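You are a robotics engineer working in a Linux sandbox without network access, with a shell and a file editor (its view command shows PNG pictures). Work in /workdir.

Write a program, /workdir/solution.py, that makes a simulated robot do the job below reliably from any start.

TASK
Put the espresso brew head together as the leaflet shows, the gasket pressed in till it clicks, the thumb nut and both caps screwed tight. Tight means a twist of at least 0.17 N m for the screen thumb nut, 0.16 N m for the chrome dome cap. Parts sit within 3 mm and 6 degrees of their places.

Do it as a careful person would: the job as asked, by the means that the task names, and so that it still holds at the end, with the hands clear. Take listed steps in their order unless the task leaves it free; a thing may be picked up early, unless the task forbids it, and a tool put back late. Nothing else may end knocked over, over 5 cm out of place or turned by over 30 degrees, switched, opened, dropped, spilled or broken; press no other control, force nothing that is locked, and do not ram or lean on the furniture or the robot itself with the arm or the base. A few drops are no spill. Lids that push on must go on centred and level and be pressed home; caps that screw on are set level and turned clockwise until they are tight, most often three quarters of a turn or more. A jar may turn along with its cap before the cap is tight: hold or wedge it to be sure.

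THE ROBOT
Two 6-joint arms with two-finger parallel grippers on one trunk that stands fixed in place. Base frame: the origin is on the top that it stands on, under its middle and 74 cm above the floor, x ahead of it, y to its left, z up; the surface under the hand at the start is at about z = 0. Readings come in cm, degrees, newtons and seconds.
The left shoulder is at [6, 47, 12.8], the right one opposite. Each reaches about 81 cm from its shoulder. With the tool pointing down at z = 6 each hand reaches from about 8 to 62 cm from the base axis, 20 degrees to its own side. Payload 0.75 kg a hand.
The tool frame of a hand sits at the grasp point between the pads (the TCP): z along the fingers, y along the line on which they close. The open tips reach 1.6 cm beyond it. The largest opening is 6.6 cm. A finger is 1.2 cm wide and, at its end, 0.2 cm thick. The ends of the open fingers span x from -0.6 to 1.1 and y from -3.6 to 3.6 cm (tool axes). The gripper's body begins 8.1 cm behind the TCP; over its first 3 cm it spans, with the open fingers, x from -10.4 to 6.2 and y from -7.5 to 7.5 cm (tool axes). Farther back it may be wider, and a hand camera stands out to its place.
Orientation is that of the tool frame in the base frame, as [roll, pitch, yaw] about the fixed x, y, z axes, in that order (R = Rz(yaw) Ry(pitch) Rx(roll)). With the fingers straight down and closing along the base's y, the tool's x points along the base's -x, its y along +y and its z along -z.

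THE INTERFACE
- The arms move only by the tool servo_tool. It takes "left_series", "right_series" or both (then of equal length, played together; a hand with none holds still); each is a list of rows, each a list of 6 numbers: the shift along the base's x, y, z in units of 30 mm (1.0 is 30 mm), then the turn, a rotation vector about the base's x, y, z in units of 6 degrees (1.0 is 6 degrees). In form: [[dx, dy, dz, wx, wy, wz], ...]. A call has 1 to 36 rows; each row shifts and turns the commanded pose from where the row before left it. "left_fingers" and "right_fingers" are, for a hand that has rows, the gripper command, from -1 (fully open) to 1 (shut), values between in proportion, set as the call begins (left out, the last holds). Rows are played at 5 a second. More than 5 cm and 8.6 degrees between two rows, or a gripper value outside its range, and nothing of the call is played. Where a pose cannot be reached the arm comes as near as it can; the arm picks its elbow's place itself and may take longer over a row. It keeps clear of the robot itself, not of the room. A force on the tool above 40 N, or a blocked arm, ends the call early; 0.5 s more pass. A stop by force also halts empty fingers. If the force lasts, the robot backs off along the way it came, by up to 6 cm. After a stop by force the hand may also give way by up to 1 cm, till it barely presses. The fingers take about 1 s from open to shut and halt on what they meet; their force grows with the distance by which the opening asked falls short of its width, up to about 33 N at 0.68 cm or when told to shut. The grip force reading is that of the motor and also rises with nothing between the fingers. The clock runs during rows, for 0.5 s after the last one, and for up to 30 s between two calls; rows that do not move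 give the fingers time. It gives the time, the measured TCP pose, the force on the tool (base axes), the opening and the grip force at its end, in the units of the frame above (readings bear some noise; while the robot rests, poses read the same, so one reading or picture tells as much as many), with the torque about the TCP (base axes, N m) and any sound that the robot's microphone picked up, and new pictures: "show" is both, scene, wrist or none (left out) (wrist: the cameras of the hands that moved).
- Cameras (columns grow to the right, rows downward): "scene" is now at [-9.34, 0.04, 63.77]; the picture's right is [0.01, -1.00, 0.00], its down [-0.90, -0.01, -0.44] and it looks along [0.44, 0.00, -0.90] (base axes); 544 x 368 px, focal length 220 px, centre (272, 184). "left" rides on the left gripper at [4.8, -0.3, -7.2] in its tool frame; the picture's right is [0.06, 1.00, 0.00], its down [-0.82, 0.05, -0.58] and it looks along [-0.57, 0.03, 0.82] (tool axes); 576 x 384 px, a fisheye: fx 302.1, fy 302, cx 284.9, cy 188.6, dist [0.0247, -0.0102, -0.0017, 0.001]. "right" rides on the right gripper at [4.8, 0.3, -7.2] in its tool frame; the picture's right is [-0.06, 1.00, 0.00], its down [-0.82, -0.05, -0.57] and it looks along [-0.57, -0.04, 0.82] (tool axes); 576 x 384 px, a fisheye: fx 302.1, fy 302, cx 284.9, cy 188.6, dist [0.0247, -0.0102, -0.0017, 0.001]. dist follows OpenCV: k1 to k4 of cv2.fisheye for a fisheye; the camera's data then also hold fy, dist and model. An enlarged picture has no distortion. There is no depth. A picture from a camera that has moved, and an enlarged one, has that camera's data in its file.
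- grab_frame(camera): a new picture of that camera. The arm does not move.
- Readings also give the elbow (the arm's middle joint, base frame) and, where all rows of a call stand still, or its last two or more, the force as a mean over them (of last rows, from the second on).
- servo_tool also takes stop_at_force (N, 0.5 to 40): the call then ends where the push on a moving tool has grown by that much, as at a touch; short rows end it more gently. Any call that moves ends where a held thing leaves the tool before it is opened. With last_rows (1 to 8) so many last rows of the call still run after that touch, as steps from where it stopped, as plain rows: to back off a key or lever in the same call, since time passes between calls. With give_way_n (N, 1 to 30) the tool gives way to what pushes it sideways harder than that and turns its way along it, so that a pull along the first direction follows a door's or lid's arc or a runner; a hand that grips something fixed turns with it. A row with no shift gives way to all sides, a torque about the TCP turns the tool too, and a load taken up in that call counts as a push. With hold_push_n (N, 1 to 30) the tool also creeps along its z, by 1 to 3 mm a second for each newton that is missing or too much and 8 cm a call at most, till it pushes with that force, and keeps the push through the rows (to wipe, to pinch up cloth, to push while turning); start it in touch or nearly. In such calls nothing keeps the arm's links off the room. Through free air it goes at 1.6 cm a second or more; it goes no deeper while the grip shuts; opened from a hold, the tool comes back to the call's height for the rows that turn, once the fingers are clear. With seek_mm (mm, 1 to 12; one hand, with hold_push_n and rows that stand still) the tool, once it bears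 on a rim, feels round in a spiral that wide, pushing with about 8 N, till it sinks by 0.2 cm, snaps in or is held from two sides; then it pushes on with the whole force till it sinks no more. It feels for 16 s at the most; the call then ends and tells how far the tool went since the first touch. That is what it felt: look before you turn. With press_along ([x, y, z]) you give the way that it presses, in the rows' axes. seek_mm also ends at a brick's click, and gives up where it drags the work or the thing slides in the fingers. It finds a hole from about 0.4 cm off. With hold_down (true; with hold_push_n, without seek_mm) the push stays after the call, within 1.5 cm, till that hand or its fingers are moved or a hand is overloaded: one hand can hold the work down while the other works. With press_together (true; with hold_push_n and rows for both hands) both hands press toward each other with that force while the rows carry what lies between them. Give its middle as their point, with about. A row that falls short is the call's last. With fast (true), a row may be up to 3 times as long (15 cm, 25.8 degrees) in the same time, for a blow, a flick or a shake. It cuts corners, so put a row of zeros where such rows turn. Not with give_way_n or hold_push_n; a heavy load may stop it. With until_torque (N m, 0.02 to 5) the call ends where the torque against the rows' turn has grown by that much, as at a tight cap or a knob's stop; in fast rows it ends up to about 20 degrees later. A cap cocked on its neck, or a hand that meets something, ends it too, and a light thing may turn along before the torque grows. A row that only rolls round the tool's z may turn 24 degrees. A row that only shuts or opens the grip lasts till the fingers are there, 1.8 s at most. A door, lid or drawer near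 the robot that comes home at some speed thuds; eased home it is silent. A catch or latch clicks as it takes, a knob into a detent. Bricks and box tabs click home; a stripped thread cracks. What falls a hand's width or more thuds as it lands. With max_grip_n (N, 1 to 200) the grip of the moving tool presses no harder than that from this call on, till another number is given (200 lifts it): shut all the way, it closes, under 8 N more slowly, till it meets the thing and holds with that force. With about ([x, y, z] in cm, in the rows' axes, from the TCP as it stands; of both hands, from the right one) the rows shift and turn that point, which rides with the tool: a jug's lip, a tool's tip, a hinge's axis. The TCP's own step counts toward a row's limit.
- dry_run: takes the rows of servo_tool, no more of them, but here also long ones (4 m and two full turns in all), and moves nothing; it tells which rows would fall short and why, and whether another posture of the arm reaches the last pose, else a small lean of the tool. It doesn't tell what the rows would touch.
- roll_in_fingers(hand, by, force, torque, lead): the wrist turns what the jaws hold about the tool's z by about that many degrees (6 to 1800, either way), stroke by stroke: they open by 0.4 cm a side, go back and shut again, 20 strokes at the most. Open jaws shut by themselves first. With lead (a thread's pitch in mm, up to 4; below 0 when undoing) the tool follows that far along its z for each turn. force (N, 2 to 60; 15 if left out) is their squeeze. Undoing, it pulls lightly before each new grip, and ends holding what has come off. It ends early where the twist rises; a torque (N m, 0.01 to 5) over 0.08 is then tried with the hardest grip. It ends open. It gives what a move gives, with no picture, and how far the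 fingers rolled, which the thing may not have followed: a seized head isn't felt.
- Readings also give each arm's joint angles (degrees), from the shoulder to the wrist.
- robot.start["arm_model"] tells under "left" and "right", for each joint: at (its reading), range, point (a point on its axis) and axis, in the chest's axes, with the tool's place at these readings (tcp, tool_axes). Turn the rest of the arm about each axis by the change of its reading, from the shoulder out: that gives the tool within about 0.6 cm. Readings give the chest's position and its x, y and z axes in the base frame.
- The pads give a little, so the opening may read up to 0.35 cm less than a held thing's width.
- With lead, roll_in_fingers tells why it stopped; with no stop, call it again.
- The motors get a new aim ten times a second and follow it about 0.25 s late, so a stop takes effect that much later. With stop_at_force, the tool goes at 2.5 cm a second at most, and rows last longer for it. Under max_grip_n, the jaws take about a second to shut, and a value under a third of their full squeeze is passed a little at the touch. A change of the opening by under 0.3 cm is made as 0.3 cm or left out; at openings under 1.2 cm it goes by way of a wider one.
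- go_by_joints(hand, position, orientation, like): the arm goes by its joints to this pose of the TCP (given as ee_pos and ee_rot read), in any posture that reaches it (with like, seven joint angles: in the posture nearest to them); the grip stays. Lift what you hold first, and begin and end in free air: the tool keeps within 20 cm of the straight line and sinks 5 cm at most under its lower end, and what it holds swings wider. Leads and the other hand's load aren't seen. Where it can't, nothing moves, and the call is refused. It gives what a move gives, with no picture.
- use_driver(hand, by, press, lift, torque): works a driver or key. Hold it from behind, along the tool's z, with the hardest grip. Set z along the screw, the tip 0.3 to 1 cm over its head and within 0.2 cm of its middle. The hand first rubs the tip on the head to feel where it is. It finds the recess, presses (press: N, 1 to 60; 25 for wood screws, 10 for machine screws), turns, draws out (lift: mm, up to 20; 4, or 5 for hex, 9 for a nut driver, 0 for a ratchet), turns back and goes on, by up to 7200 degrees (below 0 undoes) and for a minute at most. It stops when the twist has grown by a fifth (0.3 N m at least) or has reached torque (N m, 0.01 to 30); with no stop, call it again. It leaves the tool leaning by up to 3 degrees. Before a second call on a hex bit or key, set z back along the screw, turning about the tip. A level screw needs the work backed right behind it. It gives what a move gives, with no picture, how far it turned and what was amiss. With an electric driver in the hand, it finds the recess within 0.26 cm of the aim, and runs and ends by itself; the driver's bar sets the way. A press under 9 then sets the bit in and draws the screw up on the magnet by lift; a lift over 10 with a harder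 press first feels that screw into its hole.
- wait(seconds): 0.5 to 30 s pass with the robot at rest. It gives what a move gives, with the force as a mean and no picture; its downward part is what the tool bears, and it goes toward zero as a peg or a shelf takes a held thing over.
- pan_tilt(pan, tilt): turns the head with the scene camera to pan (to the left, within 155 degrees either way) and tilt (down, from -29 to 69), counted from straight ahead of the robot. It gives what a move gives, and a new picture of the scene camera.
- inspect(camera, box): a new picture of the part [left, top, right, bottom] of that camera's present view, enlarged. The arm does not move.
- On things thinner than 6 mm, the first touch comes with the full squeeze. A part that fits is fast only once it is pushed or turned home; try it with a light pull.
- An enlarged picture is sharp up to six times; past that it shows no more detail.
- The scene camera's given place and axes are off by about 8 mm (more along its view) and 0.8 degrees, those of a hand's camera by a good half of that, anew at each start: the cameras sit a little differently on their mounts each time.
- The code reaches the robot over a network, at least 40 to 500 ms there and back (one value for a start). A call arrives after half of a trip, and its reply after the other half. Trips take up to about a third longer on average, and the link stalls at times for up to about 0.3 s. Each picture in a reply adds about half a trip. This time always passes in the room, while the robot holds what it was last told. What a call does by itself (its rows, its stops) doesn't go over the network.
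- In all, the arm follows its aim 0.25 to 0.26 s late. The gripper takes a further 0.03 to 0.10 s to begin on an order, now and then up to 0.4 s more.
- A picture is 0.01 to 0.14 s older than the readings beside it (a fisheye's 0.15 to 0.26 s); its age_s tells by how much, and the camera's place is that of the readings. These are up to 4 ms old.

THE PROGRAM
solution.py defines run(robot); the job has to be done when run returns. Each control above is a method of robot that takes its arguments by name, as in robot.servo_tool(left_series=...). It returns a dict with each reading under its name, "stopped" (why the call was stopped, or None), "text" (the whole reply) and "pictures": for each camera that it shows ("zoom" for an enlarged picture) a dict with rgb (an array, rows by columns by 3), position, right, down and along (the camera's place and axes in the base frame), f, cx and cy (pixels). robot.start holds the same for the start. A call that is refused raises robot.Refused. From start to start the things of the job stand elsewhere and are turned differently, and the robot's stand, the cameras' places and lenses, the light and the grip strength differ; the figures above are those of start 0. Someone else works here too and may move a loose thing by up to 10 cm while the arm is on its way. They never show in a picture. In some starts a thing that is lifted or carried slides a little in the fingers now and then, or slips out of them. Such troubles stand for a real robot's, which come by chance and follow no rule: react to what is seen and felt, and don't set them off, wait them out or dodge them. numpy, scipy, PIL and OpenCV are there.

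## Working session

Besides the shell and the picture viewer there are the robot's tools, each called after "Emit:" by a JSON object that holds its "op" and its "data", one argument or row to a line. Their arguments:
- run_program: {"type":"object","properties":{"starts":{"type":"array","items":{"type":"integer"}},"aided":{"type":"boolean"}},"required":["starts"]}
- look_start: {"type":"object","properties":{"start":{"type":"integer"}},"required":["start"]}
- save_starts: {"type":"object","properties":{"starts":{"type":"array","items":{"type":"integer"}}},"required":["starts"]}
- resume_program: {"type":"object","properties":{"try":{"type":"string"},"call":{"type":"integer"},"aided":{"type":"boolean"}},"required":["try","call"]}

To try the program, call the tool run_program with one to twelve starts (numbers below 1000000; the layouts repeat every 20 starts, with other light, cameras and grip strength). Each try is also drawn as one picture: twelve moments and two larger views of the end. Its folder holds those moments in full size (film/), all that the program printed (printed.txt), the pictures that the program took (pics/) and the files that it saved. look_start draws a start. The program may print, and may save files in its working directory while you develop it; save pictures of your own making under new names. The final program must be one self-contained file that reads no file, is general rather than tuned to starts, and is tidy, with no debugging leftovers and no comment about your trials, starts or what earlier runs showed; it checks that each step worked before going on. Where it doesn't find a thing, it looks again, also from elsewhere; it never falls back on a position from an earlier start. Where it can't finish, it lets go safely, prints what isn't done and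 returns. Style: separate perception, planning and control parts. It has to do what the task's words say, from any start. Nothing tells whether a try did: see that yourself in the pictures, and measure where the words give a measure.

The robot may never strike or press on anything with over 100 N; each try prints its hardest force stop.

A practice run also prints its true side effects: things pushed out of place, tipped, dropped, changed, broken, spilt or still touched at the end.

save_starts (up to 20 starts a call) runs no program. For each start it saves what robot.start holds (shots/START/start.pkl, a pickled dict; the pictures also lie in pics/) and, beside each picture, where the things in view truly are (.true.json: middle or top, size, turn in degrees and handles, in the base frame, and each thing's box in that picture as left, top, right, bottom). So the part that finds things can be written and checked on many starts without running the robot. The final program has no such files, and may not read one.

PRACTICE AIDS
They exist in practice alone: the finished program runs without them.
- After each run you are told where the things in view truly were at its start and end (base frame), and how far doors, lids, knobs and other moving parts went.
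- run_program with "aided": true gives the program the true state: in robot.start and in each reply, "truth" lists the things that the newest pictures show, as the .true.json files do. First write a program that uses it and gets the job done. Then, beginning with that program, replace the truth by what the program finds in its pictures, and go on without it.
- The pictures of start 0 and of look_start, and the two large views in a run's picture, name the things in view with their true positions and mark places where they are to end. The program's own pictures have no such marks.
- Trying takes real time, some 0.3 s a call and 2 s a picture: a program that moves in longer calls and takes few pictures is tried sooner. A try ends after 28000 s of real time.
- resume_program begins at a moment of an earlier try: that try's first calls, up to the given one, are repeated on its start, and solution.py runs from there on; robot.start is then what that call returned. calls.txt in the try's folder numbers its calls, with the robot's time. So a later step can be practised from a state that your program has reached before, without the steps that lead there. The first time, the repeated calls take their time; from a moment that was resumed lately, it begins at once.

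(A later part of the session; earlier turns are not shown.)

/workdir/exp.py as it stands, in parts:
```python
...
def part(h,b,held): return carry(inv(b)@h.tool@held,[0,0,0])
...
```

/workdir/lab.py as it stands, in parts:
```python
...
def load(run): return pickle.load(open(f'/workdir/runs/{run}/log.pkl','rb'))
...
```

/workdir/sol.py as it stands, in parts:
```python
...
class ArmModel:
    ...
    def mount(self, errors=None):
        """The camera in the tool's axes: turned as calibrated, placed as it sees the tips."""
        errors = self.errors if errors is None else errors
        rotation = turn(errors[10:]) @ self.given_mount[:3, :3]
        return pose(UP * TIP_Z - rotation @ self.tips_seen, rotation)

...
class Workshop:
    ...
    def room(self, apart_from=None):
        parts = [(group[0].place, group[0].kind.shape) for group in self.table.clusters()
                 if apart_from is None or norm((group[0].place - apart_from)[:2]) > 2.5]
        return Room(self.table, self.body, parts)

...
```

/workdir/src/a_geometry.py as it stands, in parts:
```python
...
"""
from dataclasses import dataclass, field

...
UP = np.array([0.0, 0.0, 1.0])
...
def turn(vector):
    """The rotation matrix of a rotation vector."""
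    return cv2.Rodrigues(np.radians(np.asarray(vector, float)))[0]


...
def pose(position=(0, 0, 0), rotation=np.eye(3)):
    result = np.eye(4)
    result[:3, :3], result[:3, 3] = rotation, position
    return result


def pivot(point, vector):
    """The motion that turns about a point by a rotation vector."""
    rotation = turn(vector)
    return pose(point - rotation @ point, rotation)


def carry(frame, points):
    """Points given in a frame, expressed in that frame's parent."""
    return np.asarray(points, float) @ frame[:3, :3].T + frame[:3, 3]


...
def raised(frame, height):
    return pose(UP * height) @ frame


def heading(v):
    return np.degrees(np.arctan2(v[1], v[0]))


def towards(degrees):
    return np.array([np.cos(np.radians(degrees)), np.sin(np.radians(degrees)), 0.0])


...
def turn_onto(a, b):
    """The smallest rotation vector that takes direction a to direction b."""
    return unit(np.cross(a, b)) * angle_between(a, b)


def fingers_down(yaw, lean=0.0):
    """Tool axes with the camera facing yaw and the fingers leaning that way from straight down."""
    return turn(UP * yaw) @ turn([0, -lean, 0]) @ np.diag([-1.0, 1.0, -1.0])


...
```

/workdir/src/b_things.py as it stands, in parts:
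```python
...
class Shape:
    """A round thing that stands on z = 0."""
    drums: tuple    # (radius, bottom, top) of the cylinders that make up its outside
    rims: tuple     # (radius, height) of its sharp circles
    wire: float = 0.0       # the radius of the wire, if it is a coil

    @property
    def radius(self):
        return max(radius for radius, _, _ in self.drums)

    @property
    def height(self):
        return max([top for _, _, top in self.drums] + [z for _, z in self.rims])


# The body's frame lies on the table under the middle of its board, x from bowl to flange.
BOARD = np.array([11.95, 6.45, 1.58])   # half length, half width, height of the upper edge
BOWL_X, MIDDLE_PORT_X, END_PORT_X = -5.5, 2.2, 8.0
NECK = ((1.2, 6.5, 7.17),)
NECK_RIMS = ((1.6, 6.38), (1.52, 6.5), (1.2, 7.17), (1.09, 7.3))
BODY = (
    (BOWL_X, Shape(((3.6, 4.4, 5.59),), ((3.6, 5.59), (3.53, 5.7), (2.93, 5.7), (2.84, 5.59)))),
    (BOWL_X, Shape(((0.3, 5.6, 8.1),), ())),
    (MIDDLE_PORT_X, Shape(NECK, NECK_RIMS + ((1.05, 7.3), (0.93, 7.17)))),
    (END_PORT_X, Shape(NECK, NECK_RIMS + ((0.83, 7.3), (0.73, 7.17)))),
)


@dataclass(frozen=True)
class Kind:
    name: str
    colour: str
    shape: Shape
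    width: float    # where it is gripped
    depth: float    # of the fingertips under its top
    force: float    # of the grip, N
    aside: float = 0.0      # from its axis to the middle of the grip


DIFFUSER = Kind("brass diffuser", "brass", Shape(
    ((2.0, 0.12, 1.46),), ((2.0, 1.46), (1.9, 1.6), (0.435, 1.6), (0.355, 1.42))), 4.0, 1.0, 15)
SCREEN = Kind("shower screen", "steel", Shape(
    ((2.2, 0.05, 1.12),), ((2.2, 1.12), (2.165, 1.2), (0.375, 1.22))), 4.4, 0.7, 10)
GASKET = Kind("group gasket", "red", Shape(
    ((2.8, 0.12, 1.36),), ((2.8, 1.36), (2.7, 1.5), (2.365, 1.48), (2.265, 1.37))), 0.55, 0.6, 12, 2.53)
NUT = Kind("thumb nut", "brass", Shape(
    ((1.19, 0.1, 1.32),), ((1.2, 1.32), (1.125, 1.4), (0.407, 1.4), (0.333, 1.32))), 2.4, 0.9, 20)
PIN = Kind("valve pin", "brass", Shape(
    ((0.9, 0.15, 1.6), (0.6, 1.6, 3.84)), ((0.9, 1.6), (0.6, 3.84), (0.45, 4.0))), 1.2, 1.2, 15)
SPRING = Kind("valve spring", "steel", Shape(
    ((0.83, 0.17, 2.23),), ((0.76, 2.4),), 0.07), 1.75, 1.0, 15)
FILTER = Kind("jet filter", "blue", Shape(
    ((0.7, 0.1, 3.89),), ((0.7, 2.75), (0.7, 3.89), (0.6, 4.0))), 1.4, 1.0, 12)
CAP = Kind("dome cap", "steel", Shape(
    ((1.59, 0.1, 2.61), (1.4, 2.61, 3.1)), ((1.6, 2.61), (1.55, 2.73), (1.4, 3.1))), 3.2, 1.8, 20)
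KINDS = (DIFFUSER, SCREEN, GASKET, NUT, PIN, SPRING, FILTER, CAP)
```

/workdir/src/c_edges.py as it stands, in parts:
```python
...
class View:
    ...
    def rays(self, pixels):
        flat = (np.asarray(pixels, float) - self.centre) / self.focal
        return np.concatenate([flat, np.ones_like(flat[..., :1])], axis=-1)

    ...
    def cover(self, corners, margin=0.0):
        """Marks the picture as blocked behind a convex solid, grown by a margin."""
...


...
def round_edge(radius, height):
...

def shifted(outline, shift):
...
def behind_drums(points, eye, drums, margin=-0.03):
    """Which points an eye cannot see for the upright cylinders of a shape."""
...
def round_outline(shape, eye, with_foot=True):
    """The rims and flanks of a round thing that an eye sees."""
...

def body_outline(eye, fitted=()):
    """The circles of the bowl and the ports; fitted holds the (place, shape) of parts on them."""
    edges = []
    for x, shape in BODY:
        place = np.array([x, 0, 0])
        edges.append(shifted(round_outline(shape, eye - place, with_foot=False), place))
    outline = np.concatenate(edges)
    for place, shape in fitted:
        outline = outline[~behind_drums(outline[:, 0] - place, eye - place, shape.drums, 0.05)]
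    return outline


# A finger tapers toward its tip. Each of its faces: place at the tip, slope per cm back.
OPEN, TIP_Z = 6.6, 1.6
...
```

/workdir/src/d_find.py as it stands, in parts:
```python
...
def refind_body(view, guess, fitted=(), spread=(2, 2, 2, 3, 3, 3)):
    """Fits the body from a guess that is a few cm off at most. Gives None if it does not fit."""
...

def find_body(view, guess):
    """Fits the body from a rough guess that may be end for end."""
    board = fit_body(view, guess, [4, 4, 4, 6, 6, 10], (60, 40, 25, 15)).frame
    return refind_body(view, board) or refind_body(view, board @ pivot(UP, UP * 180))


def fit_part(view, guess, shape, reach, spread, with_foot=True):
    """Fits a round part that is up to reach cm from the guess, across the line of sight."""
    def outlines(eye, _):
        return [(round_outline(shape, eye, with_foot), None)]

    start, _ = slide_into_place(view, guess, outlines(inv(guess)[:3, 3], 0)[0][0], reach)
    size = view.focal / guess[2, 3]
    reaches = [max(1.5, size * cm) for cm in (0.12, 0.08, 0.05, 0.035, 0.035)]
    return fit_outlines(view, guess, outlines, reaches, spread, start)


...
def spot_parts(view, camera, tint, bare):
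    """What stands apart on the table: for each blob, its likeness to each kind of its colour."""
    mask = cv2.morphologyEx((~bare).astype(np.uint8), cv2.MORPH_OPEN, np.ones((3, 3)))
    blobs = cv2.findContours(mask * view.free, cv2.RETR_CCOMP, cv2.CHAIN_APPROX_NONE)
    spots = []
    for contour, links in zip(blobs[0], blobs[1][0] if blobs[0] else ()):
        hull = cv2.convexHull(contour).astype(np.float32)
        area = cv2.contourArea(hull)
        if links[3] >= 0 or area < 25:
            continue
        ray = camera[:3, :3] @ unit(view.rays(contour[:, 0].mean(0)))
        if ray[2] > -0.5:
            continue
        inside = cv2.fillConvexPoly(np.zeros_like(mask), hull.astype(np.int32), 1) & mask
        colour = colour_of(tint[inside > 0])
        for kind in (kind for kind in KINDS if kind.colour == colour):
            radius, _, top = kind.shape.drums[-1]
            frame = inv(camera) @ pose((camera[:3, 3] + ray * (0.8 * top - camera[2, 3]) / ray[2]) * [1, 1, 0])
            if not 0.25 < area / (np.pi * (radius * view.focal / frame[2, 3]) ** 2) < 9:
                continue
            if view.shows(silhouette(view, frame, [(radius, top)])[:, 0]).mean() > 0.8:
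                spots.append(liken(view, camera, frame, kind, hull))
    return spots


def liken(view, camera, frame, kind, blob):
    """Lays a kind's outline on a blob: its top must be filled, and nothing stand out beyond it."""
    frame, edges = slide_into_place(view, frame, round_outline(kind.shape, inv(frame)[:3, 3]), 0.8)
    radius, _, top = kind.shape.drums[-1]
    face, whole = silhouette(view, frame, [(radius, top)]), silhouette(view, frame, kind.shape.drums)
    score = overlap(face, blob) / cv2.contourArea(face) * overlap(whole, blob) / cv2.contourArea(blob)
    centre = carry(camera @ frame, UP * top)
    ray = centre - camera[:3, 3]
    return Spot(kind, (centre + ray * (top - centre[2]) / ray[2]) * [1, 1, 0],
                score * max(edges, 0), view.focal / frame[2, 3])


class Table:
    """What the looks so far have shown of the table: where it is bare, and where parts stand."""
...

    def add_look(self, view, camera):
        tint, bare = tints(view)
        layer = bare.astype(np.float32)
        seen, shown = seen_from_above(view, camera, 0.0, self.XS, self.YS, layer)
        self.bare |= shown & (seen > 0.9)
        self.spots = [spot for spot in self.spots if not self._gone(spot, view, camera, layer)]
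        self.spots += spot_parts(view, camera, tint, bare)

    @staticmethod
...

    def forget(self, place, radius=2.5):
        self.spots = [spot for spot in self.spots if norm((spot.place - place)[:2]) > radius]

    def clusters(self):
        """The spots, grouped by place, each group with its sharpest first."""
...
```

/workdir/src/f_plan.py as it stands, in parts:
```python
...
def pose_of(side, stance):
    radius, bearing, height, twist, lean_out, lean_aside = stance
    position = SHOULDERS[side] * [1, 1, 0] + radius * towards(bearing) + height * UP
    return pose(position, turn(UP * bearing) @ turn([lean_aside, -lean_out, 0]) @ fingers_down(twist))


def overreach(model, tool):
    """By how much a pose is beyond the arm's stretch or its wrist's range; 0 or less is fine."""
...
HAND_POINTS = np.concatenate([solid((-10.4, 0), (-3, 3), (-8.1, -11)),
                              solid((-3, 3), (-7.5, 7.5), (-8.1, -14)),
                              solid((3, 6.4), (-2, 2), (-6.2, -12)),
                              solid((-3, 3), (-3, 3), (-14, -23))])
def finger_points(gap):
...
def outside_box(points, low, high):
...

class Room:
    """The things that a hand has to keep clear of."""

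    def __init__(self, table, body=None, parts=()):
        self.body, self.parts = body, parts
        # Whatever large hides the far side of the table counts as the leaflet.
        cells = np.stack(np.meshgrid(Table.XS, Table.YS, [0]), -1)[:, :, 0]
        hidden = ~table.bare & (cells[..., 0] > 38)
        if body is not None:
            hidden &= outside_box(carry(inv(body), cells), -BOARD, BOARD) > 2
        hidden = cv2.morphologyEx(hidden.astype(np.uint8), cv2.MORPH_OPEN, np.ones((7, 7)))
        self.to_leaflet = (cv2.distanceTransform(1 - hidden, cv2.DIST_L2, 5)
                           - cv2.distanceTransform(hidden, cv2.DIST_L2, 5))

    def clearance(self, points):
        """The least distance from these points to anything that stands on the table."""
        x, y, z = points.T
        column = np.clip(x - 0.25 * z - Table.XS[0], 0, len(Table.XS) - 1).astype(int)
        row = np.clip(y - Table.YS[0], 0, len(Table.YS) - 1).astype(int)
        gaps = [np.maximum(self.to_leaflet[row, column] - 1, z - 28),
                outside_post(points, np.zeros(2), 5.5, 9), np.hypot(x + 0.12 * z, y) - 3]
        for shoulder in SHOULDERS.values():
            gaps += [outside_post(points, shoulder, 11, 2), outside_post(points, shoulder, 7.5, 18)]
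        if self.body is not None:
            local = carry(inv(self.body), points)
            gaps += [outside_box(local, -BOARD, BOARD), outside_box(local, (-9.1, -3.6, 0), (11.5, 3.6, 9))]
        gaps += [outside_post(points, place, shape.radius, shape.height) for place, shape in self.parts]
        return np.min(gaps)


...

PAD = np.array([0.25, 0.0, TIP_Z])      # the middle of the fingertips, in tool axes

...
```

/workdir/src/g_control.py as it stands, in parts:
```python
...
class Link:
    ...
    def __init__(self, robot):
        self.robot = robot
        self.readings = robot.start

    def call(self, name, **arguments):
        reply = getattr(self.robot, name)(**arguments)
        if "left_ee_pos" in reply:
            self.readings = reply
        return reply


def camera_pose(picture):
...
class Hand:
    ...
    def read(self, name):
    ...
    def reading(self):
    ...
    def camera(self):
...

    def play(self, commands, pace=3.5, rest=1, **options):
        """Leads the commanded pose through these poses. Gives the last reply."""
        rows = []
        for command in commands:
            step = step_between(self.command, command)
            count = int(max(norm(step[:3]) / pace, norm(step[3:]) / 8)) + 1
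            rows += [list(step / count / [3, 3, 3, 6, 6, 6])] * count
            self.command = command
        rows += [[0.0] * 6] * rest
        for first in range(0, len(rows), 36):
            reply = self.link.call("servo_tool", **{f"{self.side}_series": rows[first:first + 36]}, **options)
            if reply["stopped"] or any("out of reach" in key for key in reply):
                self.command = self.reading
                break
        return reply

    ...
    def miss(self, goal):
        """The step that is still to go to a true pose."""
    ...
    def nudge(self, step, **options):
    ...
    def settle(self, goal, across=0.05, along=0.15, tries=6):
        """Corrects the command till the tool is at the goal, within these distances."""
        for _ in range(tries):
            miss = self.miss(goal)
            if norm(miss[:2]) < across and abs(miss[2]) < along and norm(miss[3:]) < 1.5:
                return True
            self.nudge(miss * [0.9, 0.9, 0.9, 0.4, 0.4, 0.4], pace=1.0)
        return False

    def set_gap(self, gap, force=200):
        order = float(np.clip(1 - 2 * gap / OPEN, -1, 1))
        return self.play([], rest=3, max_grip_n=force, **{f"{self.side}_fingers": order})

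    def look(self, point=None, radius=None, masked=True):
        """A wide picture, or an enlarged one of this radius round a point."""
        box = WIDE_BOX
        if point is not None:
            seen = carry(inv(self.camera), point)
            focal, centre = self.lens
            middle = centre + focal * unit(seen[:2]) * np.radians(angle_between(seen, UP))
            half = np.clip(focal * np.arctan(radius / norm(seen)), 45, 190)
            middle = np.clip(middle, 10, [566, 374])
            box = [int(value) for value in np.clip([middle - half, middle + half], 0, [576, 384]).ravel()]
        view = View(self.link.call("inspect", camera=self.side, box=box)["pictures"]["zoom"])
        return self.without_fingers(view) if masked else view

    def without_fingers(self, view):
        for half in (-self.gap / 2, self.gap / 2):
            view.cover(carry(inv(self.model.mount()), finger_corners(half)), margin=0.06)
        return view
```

View /workdir/tmp/a.png

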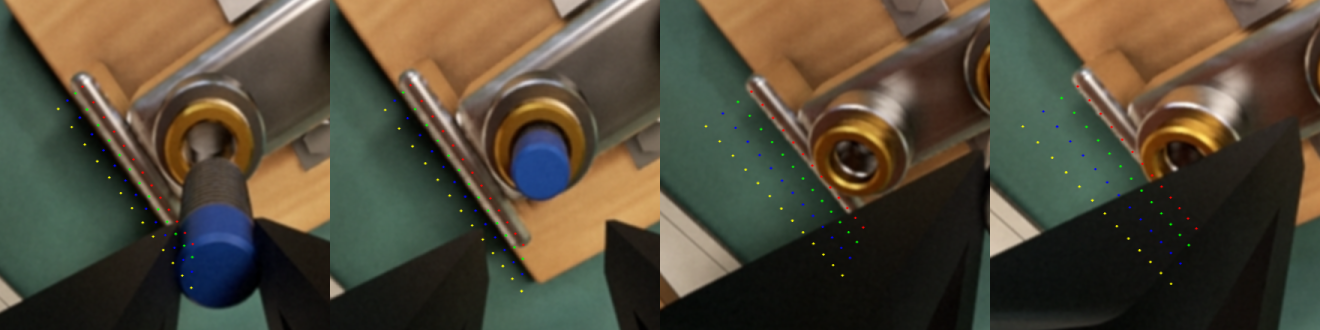

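```bash
cd /workdir && cp -r src tmp/src_v1 && python3 - <<'EOF'
p='src/b_things.py'; s=open(p).read()
a=s.index('# The body\'s frame')
s=s[:a]+'''# The body's frame lies on the table under the middle of its board, x from bowl to flange.
BOARD = np.array([11.95, 6.45, 1.58])   # half length, half width, height of the upper edge
BOWL, MIDDLE_PORT, END_PORT = (np.array([x, 0.0, 0.0]) for x in (-5.5, 2.2, 8.0))
NECK = ((1.2, 6.5, 7.17),)
NECK_RIMS = ((1.6, 6.38), (1.52, 6.5), (1.2, 7.17), (1.09, 7.3))
BODY = (
    (BOWL, Shape(((3.6, 4.4, 5.59),), ((3.6, 5.59), (3.53, 5.7), (2.93, 5.7), (2.84, 5.59)))),
    (BOWL, Shape(((0.3, 5.6, 8.1),), ())),
    (MIDDLE_PORT, Shape(NECK, NECK_RIMS + ((1.05, 7.3), (0.93, 7.17)))),
    (END_PORT, Shape(NECK, NECK_RIMS + ((0.83, 7.3), (0.73, 7.17)))),
)


@dataclass(frozen=True)
class Kind:
    """A kind of part, and how it is gripped."""
    name: str
    colour: str
    shape: Shape
    width: float            # between the fingers
    depth: float            # of the fingertips under its top
    force: float            # N
    axis: tuple = (0.25, 0.0)   # where its axis passes the fingertips, in the tool's x and y


DIFFUSER = Kind("brass diffuser", "brass", Shape(
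    ((2.0, 0.12, 1.46),), ((2.0, 1.46), (1.9, 1.6), (0.435, 1.6), (0.355, 1.42))), 4.0, 0.9, 20)
SCREEN = Kind("shower screen", "steel", Shape(
    ((2.2, 0.05, 1.12),), ((2.2, 1.12), (2.165, 1.2), (0.375, 1.22))), 4.4, 0.7, 15)
GASKET = Kind("group gasket", "red", Shape(
    ((2.8, 0.12, 1.36),), ((2.8, 1.36), (2.7, 1.5), (2.365, 1.48), (2.265, 1.37))),
    0.55, 0.6, 12, (0.25, -2.53))
NUT = Kind("thumb nut", "brass", Shape(
    ((1.19, 0.1, 1.32),), ((1.2, 1.32), (1.125, 1.4), (0.407, 1.4), (0.333, 1.32))),
    2.4, 0.9, 22, (0.05, 0.0))
PIN = Kind("valve pin", "brass", Shape(
    ((0.9, 0.15, 1.6), (0.6, 1.6, 3.84)), ((0.9, 1.6), (0.6, 3.84), (0.45, 4.0))), 1.2, 1.2, 20)
SPRING = Kind("valve spring", "steel", Shape(
    ((0.83, 0.17, 2.23),), ((0.76, 2.4),), 0.07), 1.75, 1.0, 15)
FILTER = Kind("jet filter", "blue", Shape(
    ((0.7, 0.1, 3.89),), ((0.7, 2.75), (0.7, 3.89), (0.6, 4.0))), 1.4, 1.1, 15)
CAP = Kind("dome cap", "steel", Shape(
    ((1.59, 0.1, 2.61), (1.4, 2.61, 3.1)), ((1.6, 2.61), (1.55, 2.73), (1.4, 3.1))),
    3.2, 1.8, 22, (0.05, 0.0))
KINDS = (DIFFUSER, SCREEN, GASKET, NUT, PIN, SPRING, FILTER, CAP)


@dataclass(frozen=True, eq=False)
class Step:
    """A step of the leaflet. The heights are those of the part's foot."""
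    text: str
    kind: Kind
    site: np.ndarray
    entry: float        # where it first has to fit
    let_go: float       # down to where the fingers take it
    seat: float         # where it ends
    pressed: bool = False
    pitch: float = 0.0  # of its thread

    def foot(self, height):
        return self.site + UP * height


STEPS = (
    Step("diffuser on the stud", DIFFUSER, BOWL, 8.1, 5.3, 5.2),
    Step("screen on the stud", SCREEN, BOWL, 8.1, 5.9, 5.8),
    Step("gasket round the screen", GASKET, BOWL, 7.0, 6.45, 5.2, pressed=True),
    Step("thumb nut on the stud", NUT, BOWL, 8.1, 7.6, 7.0, pitch=0.1),
    Step("pin into the middle port", PIN, MIDDLE_PORT, 7.3, 5.1, 5.0),
    Step("spring over the pin", SPRING, MIDDLE_PORT, 9.0, 6.8, 6.6),
    Step("filter into the end port", FILTER, END_PORT, 7.3, 5.1, 5.0),
    Step("cap on the middle port", CAP, MIDDLE_PORT, 9.0, 7.1, 6.6, pitch=0.15),
    Step("cap on the end port", CAP, END_PORT, 9.0, 7.1, 6.6, pitch=0.15),
)
'''
open(p,'w').write(s)

p='src/a_geometry.py'; s=open(p).read()
s=s.replace("from dataclasses import dataclass, field","from dataclasses import dataclass")
s=s.replace('''def heading(v):''','''def flat(v):
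    return np.multiply(v, [1, 1, 0])


def heading(v):''')
open(p,'w').write(s)

p='src/c_edges.py'; s=open(p).read()
a=s.index('def body_outline('); b=s.index('# A finger tapers')
s=s[:a]+'''def unhidden(outline, eye, things):
    """What an eye sees of an outline past round things, given as (place, shape)."""
    for place, shape in things:
        outline = outline[~behind_drums(outline[:, 0] - place, eye - place, shape.drums)]
    return outline


def body_outline(eye, fitted=()):
    """The edges of the bowl, the ports and the parts fitted to them, given as (place, shape)."""
    things = [*BODY, *fitted]
    edges = [shifted(round_outline(shape, eye - place, with_foot=False), place)
             for place, shape in things if not shape.wire]
    return unhidden(np.concatenate(edges), eye, things)


'''+s[b:]
s=s.replace('''        flat = (np.asarray(pixels, float) - self.centre) / self.focal
        return np.concatenate([flat, np.ones_like(flat[..., :1])], axis=-1)''','''        slopes = (np.asarray(pixels, float) - self.centre) / self.focal
        return np.concatenate([slopes, np.ones_like(slopes[..., :1])], axis=-1)''')
open(p,'w').write(s)

p='src/d_find.py'; s=open(p).read()
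s=s.replace('''def find_body(view, guess):''','''def find_body(view, guess, fitted=()):''')
s=s.replace('''    return refind_body(view, board) or refind_body(view, board @ pivot(UP, UP * 180))''','''    return refind_body(view, board, fitted) or refind_body(view, board @ pivot(UP, UP * 180), fitted)''')
s=s.replace('''def fit_part(view, guess, shape, reach, spread, with_foot=True):
    """Fits a round part that is up to reach cm from the guess, across the line of sight."""
    def outlines(eye, _):
        return [(round_outline(shape, eye, with_foot), None)]
''','''def fit_part(view, guess, shape, reach, spread, others=()):
    """Fits a round part that is up to reach cm from the guess, across the line of sight.

    others are the round things that may hide some of it, placed from its foot.
    """
    def outlines(eye, _):
        return [(unhidden(round_outline(shape, eye), eye, others), None)]
''')
s=s.replace("pose((camera[:3, 3] + ray * (0.8 * top - camera[2, 3]) / ray[2]) * [1, 1, 0])","pose(flat(camera[:3, 3] + ray * (0.8 * top - camera[2, 3]) / ray[2]))")
s=s.replace("(centre + ray * (top - centre[2]) / ray[2]) * [1, 1, 0],","flat(centre + ray * (top - centre[2]) / ray[2]),")
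s=s.replace('''    def forget(self, place, radius=2.5):
        self.spots = [spot for spot in self.spots if norm((spot.place - place)[:2]) > radius]
''','''    def forget(self, place, kinds=KINDS):
        self.spots = [spot for spot in self.spots
                      if spot.kind not in kinds or norm(flat(spot.place - place)) > 2.5]
''')
s=s.replace('''    def add_look(self, view, camera):
''','''    def add_look(self, view, camera, body):
''')
s=s.replace('''        self.spots += spot_parts(view, camera, tint, bare)
''','''        self.spots += [spot for spot in spot_parts(view, camera, tint, bare)
                       if (np.abs(carry(inv(body), spot.place)) > BOARD).any()]
''')
open(p,'w').write(s)

p='src/f_plan.py'; s=open(p).read()
s=s.replace("SHOULDERS[side] * [1, 1, 0]","flat(SHOULDERS[side])")
a=s.index('class Room:'); b=s.index('    def clearance(self')
s=s[:a]+'''def distance_map(mask):
    """For each cell of the table, how far it is outside a marked area (negative inside)."""
    mask = mask.astype(np.uint8)
    return cv2.distanceTransform(1 - mask, cv2.DIST_L2, 5) - cv2.distanceTransform(mask, cv2.DIST_L2, 5)


def look_up(layer, x, y):
    column = np.clip(np.round(x - Table.XS[0]), 0, len(Table.XS) - 1).astype(int)
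    row = np.clip(np.round(y - Table.YS[0]), 0, len(Table.YS) - 1).astype(int)
    return layer[row, column]


class Room:
    """The things that a hand has to keep clear of, but for a part at apart_from."""

    CELLS = np.stack(np.meshgrid(Table.XS, Table.YS, [0]), -1)[:, :, 0]

    def __init__(self, table, body, apart_from=None):
        self.body = body
        self.parts = [(group[0].place, group[0].kind.shape) for group in table.clusters()]
        covered = ~table.bare
        if apart_from is not None:
            self.parts = [part for part in self.parts if norm(flat(part[0] - apart_from)) > 2.5]
        self.to_clutter = distance_map(covered)
        # Whatever large hides the far side of the table counts as the leaflet.
        hidden = covered & (self.CELLS[..., 0] > 38)
        if body is not None:
            hidden &= outside_box(carry(inv(body), self.CELLS), -BOARD, BOARD) > 2
        self.to_leaflet = distance_map(cv2.morphologyEx(hidden.astype(np.uint8), cv2.MORPH_OPEN, np.ones((7, 7))))

'''+s[b:]
s=s.replace('''        column = np.clip(x - 0.25 * z - Table.XS[0], 0, len(Table.XS) - 1).astype(int)
        row = np.clip(y - Table.YS[0], 0, len(Table.YS) - 1).astype(int)
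        gaps = [np.maximum(self.to_leaflet[row, column] - 1, z - 28),''','''        gaps = [np.maximum(look_up(self.to_leaflet, x - 0.25 * z, y) - 1, z - 28), z + 1,''')
a=s.index('PAD = np.array')
s=s[:a]+'''def held_as_planned(kind, lean):
    """The pose in the tool's axes of a part that stood upright when it was gripped at this lean."""
    rotation = fingers_down(0, lean).T
    return pose([*kind.axis, TIP_Z] - rotation @ UP * (kind.shape.height - kind.depth), rotation)


def holding(held, foot, yaw, up=UP):
    """The tool pose that has a held part stand at foot, with the camera facing yaw."""
    return pose(foot, turn(turn_onto(UP, up)) @ turn(UP * yaw)) @ inv(held)


def opening_for(kind):
    return min(OPEN, kind.width + 1.8)


def is_free(model, room, tools):
    """Whether the arm reaches all of these poses with room for its hand."""
    return (all(overreach(model, tool) <= 0 for tool in tools)
            and room.clearance(np.concatenate([carry(tool, HAND_POINTS) for tool in tools])) > 0.5)


def plan_on_table(model, room, kind, place, held):
    """The best facing to take a part from the table or to put it there: (cost, yaw), or None."""
    bearing = heading(place - SHOULDERS[model.side])
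    options = []
    for twist in range(-150, 151, 15):
        tool = holding(held, place, bearing + twist)
        if not is_free(model, room, [tool, raised(tool, kind.depth + 1)]):
            continue
        fingers = room.clearance(carry(tool, finger_points(opening_for(kind))) + UP * 0.01)
        hand = room.clearance(carry(tool, HAND_POINTS))
        beside = place + np.outer([-1, 1], towards(bearing + twist + 90)) * (kind.shape.radius + 2)
        clutter = look_up(room.to_clutter, *beside[:, :2].T).min()
        if fingers > 0:
            cost = abs(twist) / 90 + 3 * max(0, 1.5 - fingers) + max(0, 3 - hand) + 0.5 * max(0, 1.5 - clutter)
            options.append((cost, bearing + twist))
    return min(options, default=None)


def plan_on_body(model, room, step, held):
    """The best facing to bring a held part to its place on the body: (cost, yaw), or None."""
    low, high = (carry(room.body, step.foot(z)) for z in (step.seat, step.entry + 0.8))
    bearing = heading(low - SHOULDERS[model.side])
    options = []
    for twist in range(-120, 121, 15):
        tools = [holding(held, foot, bearing + twist) for foot in (low, high)]
        if is_free(model, room, tools):
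            hand = room.clearance(carry(tools[0], HAND_POINTS))
            options.append((abs(twist) / 90 + max(0, 3 - hand), bearing + twist))
    return min(options, default=None)


def plan_stroke(model, room, kind, foot):
    """The longest clockwise turn about a part's axis at the least lean: the grip, and its yaws."""
    bearing = heading(foot - SHOULDERS[model.side])
    yaws = bearing + np.arange(140, -141, -7)
    for lean in LEANS:
        held = held_as_planned(kind, lean)
        free = [is_free(model, room, [holding(held, foot + UP * 0.6, yaw)]) for yaw in yaws]
        runs = np.split(yaws, np.flatnonzero(np.diff(free)) + 1)[0 if free[0] else 1::2]
        longest = max(runs, key=len, default=())
        if len(longest) > 14:
            return held, longest
    return None


LEANS = (0, 3, 6, 9, 12, 16, 20, 25)
RELAY_COST = 4.0


@dataclass
class Grip:
    """How an arm is to take a part from the table."""
    cost: float
    model: ArmModel
    place: np.ndarray
    yaw: float
    lean: float


def plan_grips(model, room, kind, place, leans):
    """The grips of a part on the table, by growing lean."""
    for lean in leans:
        plan = plan_on_table(model, room, kind, place, held_as_planned(kind, lean))
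        if plan is not None:
            yield Grip(plan[0] + lean / 5, model, place, plan[1], lean)


def fitting_leans(model, room, step):
    """The leans at which an arm can do a step, each with its cost."""
    leans = {}
    for lean in LEANS[:-2]:
        plan = plan_on_body(model, room, step, held_as_planned(step.kind, lean))
        if plan is not None:
            leans[lean] = plan[0] + lean / (1 if step.pitch else 5)
    return leans


def plan_step(models, room, step, place):
    """The grip to begin a step with, and the arm that fits the part (None: the gripping one).

    If that is not None, the part has to be put down first where that arm takes it as it needs.
    """
    options, takers, fitters = [], [], []
    for model in models:
        leans = fitting_leans(model, room, step)
        direct = next(plan_grips(model, room, step.kind, place, leans), None)
        if direct is not None:
            options.append((direct.cost + leans[direct.lean], direct, None))
        takers += [grip for grip in [next(plan_grips(model, room, step.kind, place, LEANS), None)] if grip]
        fitters += [(cost, model) for cost in leans.values()]
    options += [(grip.cost + RELAY_COST + cost, grip, model) for grip in takers for cost, model in fitters]
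    return min(options, key=lambda option: option[0], default=None)


def free_places(room, models, near):
    """Bare places on the table that these arms reach with ease, the handiest first."""
    cells = Room.CELLS[::2, ::2].reshape(-1, 3)
    space = np.minimum(look_up(room.to_clutter, *cells[:, :2].T), outside_box(carry(inv(room.body), cells), -BOARD, BOARD))
    for place, shape in room.parts:
        space = np.minimum(space, norm(cells - place, axis=1) - shape.radius)
    radii = np.array([norm(flat(cells - SHOULDERS[model.side]), axis=1) for model in models])
    cost = (np.maximum(8 - space, 0) + 0.5 * np.maximum(radii.max(0) - 50, 0)
            + np.maximum(25 - radii.min(0), 0) + np.maximum(16 - norm(cells, axis=1), 0)
            + 0.05 * norm(cells - near, axis=1))
    return [cells[k] for k in np.argsort(cost) if space[k] > 3.5 and radii[:, k].max() < 58]
'''
open(p,'w').write(s)

p='src/g_control.py'; s=open(p).read()
s=s.replace('''        self.readings = robot.start

''','''        self.readings = robot.start
        self.sounds = []

''')
s=s.replace('''            self.readings = reply
''','''            self.readings = reply
        if reply.get("heard"):
            self.sounds.append(str(reply["heard"]))
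''')
s=s.replace('''    def play(self, commands''','''    @property
    def push(self):
        """How hard the tool bears down, the joints' friction included."""
        return self.link.readings.get(f"{self.side}_mean force", self.read("contact_force"))[2]

    @property
    def twist(self):
        """The torque with which the wrist turns clockwise, its friction included."""
        return -np.dot(self.read("torque"), self.reading[:3, 2])

    def play(self, commands''')
s=s.replace('''            self.nudge(miss * [0.9, 0.9, 0.9, 0.4, 0.4, 0.4], pace=1.0)
        return False
''','''            self.nudge(miss * [0.9, 0.9, 0.9, 0.4, 0.4, 0.4], pace=1.0)
        return False

    def step_down(self, goal, height):
        """One step down that also steers toward the vertical through a pose."""
        return self.nudge(np.r_[0.6 * self.miss(goal)[:2], -height, 0, 0, 0], rest=3)

    def lower(self, goal, force=4.0):
        """Steps down to a pose, or till something bears the tool. Gives the height that is left."""
        self.step_down(goal, 0.1)
        free = self.push
        for _ in range(25):
            if self.miss(goal)[2] > -0.05:
                break
            self.step_down(goal, 0.35)
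            if self.push - free > force:
                self.nudge(np.r_[UP * 0.2, 0, 0, 0])
                break
        return -self.miss(goal)[2]

    def rise(self, height):
        self.nudge(np.r_[UP * height, 0, 0, 0], pace=1.5, rest=2)
''')
s=s.replace('''    def without_fingers(self, view):''','''    def without_load(self, view, shape, held):
        rims = np.concatenate([round_edge(shape.radius, z)[::4, 0] for z in (0, shape.height)])
        view.cover(carry(inv(self.model.mount()) @ held, rims), margin=0.1)
        return view

    def without_fingers(self, view):''')
open(p,'w').write(s)
EOF
python3 - <<'EOF'
import pickle
L=pickle.load(open('/workdir/runs/016_start11/log.pkl','rb'))
for l in L:
    if 'snap' in l['reply']['text']: print({k:v for k,v in l['reply'].items() if k not in('text','pictures','truth')})
EOF
```

```text
{'stopped': None, 'time_s': 245.5, 'left_ee_pos': [22.32, -1.01, 8.62], 'left_ee_rot': [179.4, 3.0, 105.5], 'left_contact_force': [-2.4, 7.4, 28.1], 'left_mean force': [-2.55, 8.45, 27.49], 'left_torque': [0.24, 0.81, -0.15], 'left_finger_gap': 4.83, 'left_gripper_force': 0.0, 'left_joint angles': [71.4, 30.8, 0.0, 72.6, -0.4, 73.6, -3.0], 'left_elbow': [12.51, 27.6, 35.51], 'right_ee_pos': [25.85, -46.24, 28.69], 'right_ee_rot': [-179.2, -1.1, -177.8], 'right_contact_force': [0.1, 0.9, 0.4], 'right_mean force': [-0.09, -0.07, 0.07], 'right_torque': [0.01, 0.0, -0.02], 'right_finger_gap': 6.59, 'right_gripper_force': 0.0, 'right_joint angles': [3.0, -28.3, 0.0, 105.6, -0.8, 103.9, 0.6], 'right_elbow': [-3.0, -47.49, 42.0], "left joints allow a turn about the tool's z of": [170.0, -170.0], 'chest position': [-0.02, 0.0, 12.8], 'chest axes': [[1.0, 0.0, 0.0002], [0.0, 1.0, 0.0], [-0.0002, 0.0, 1.0]], 'heard': 'snap'}
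```

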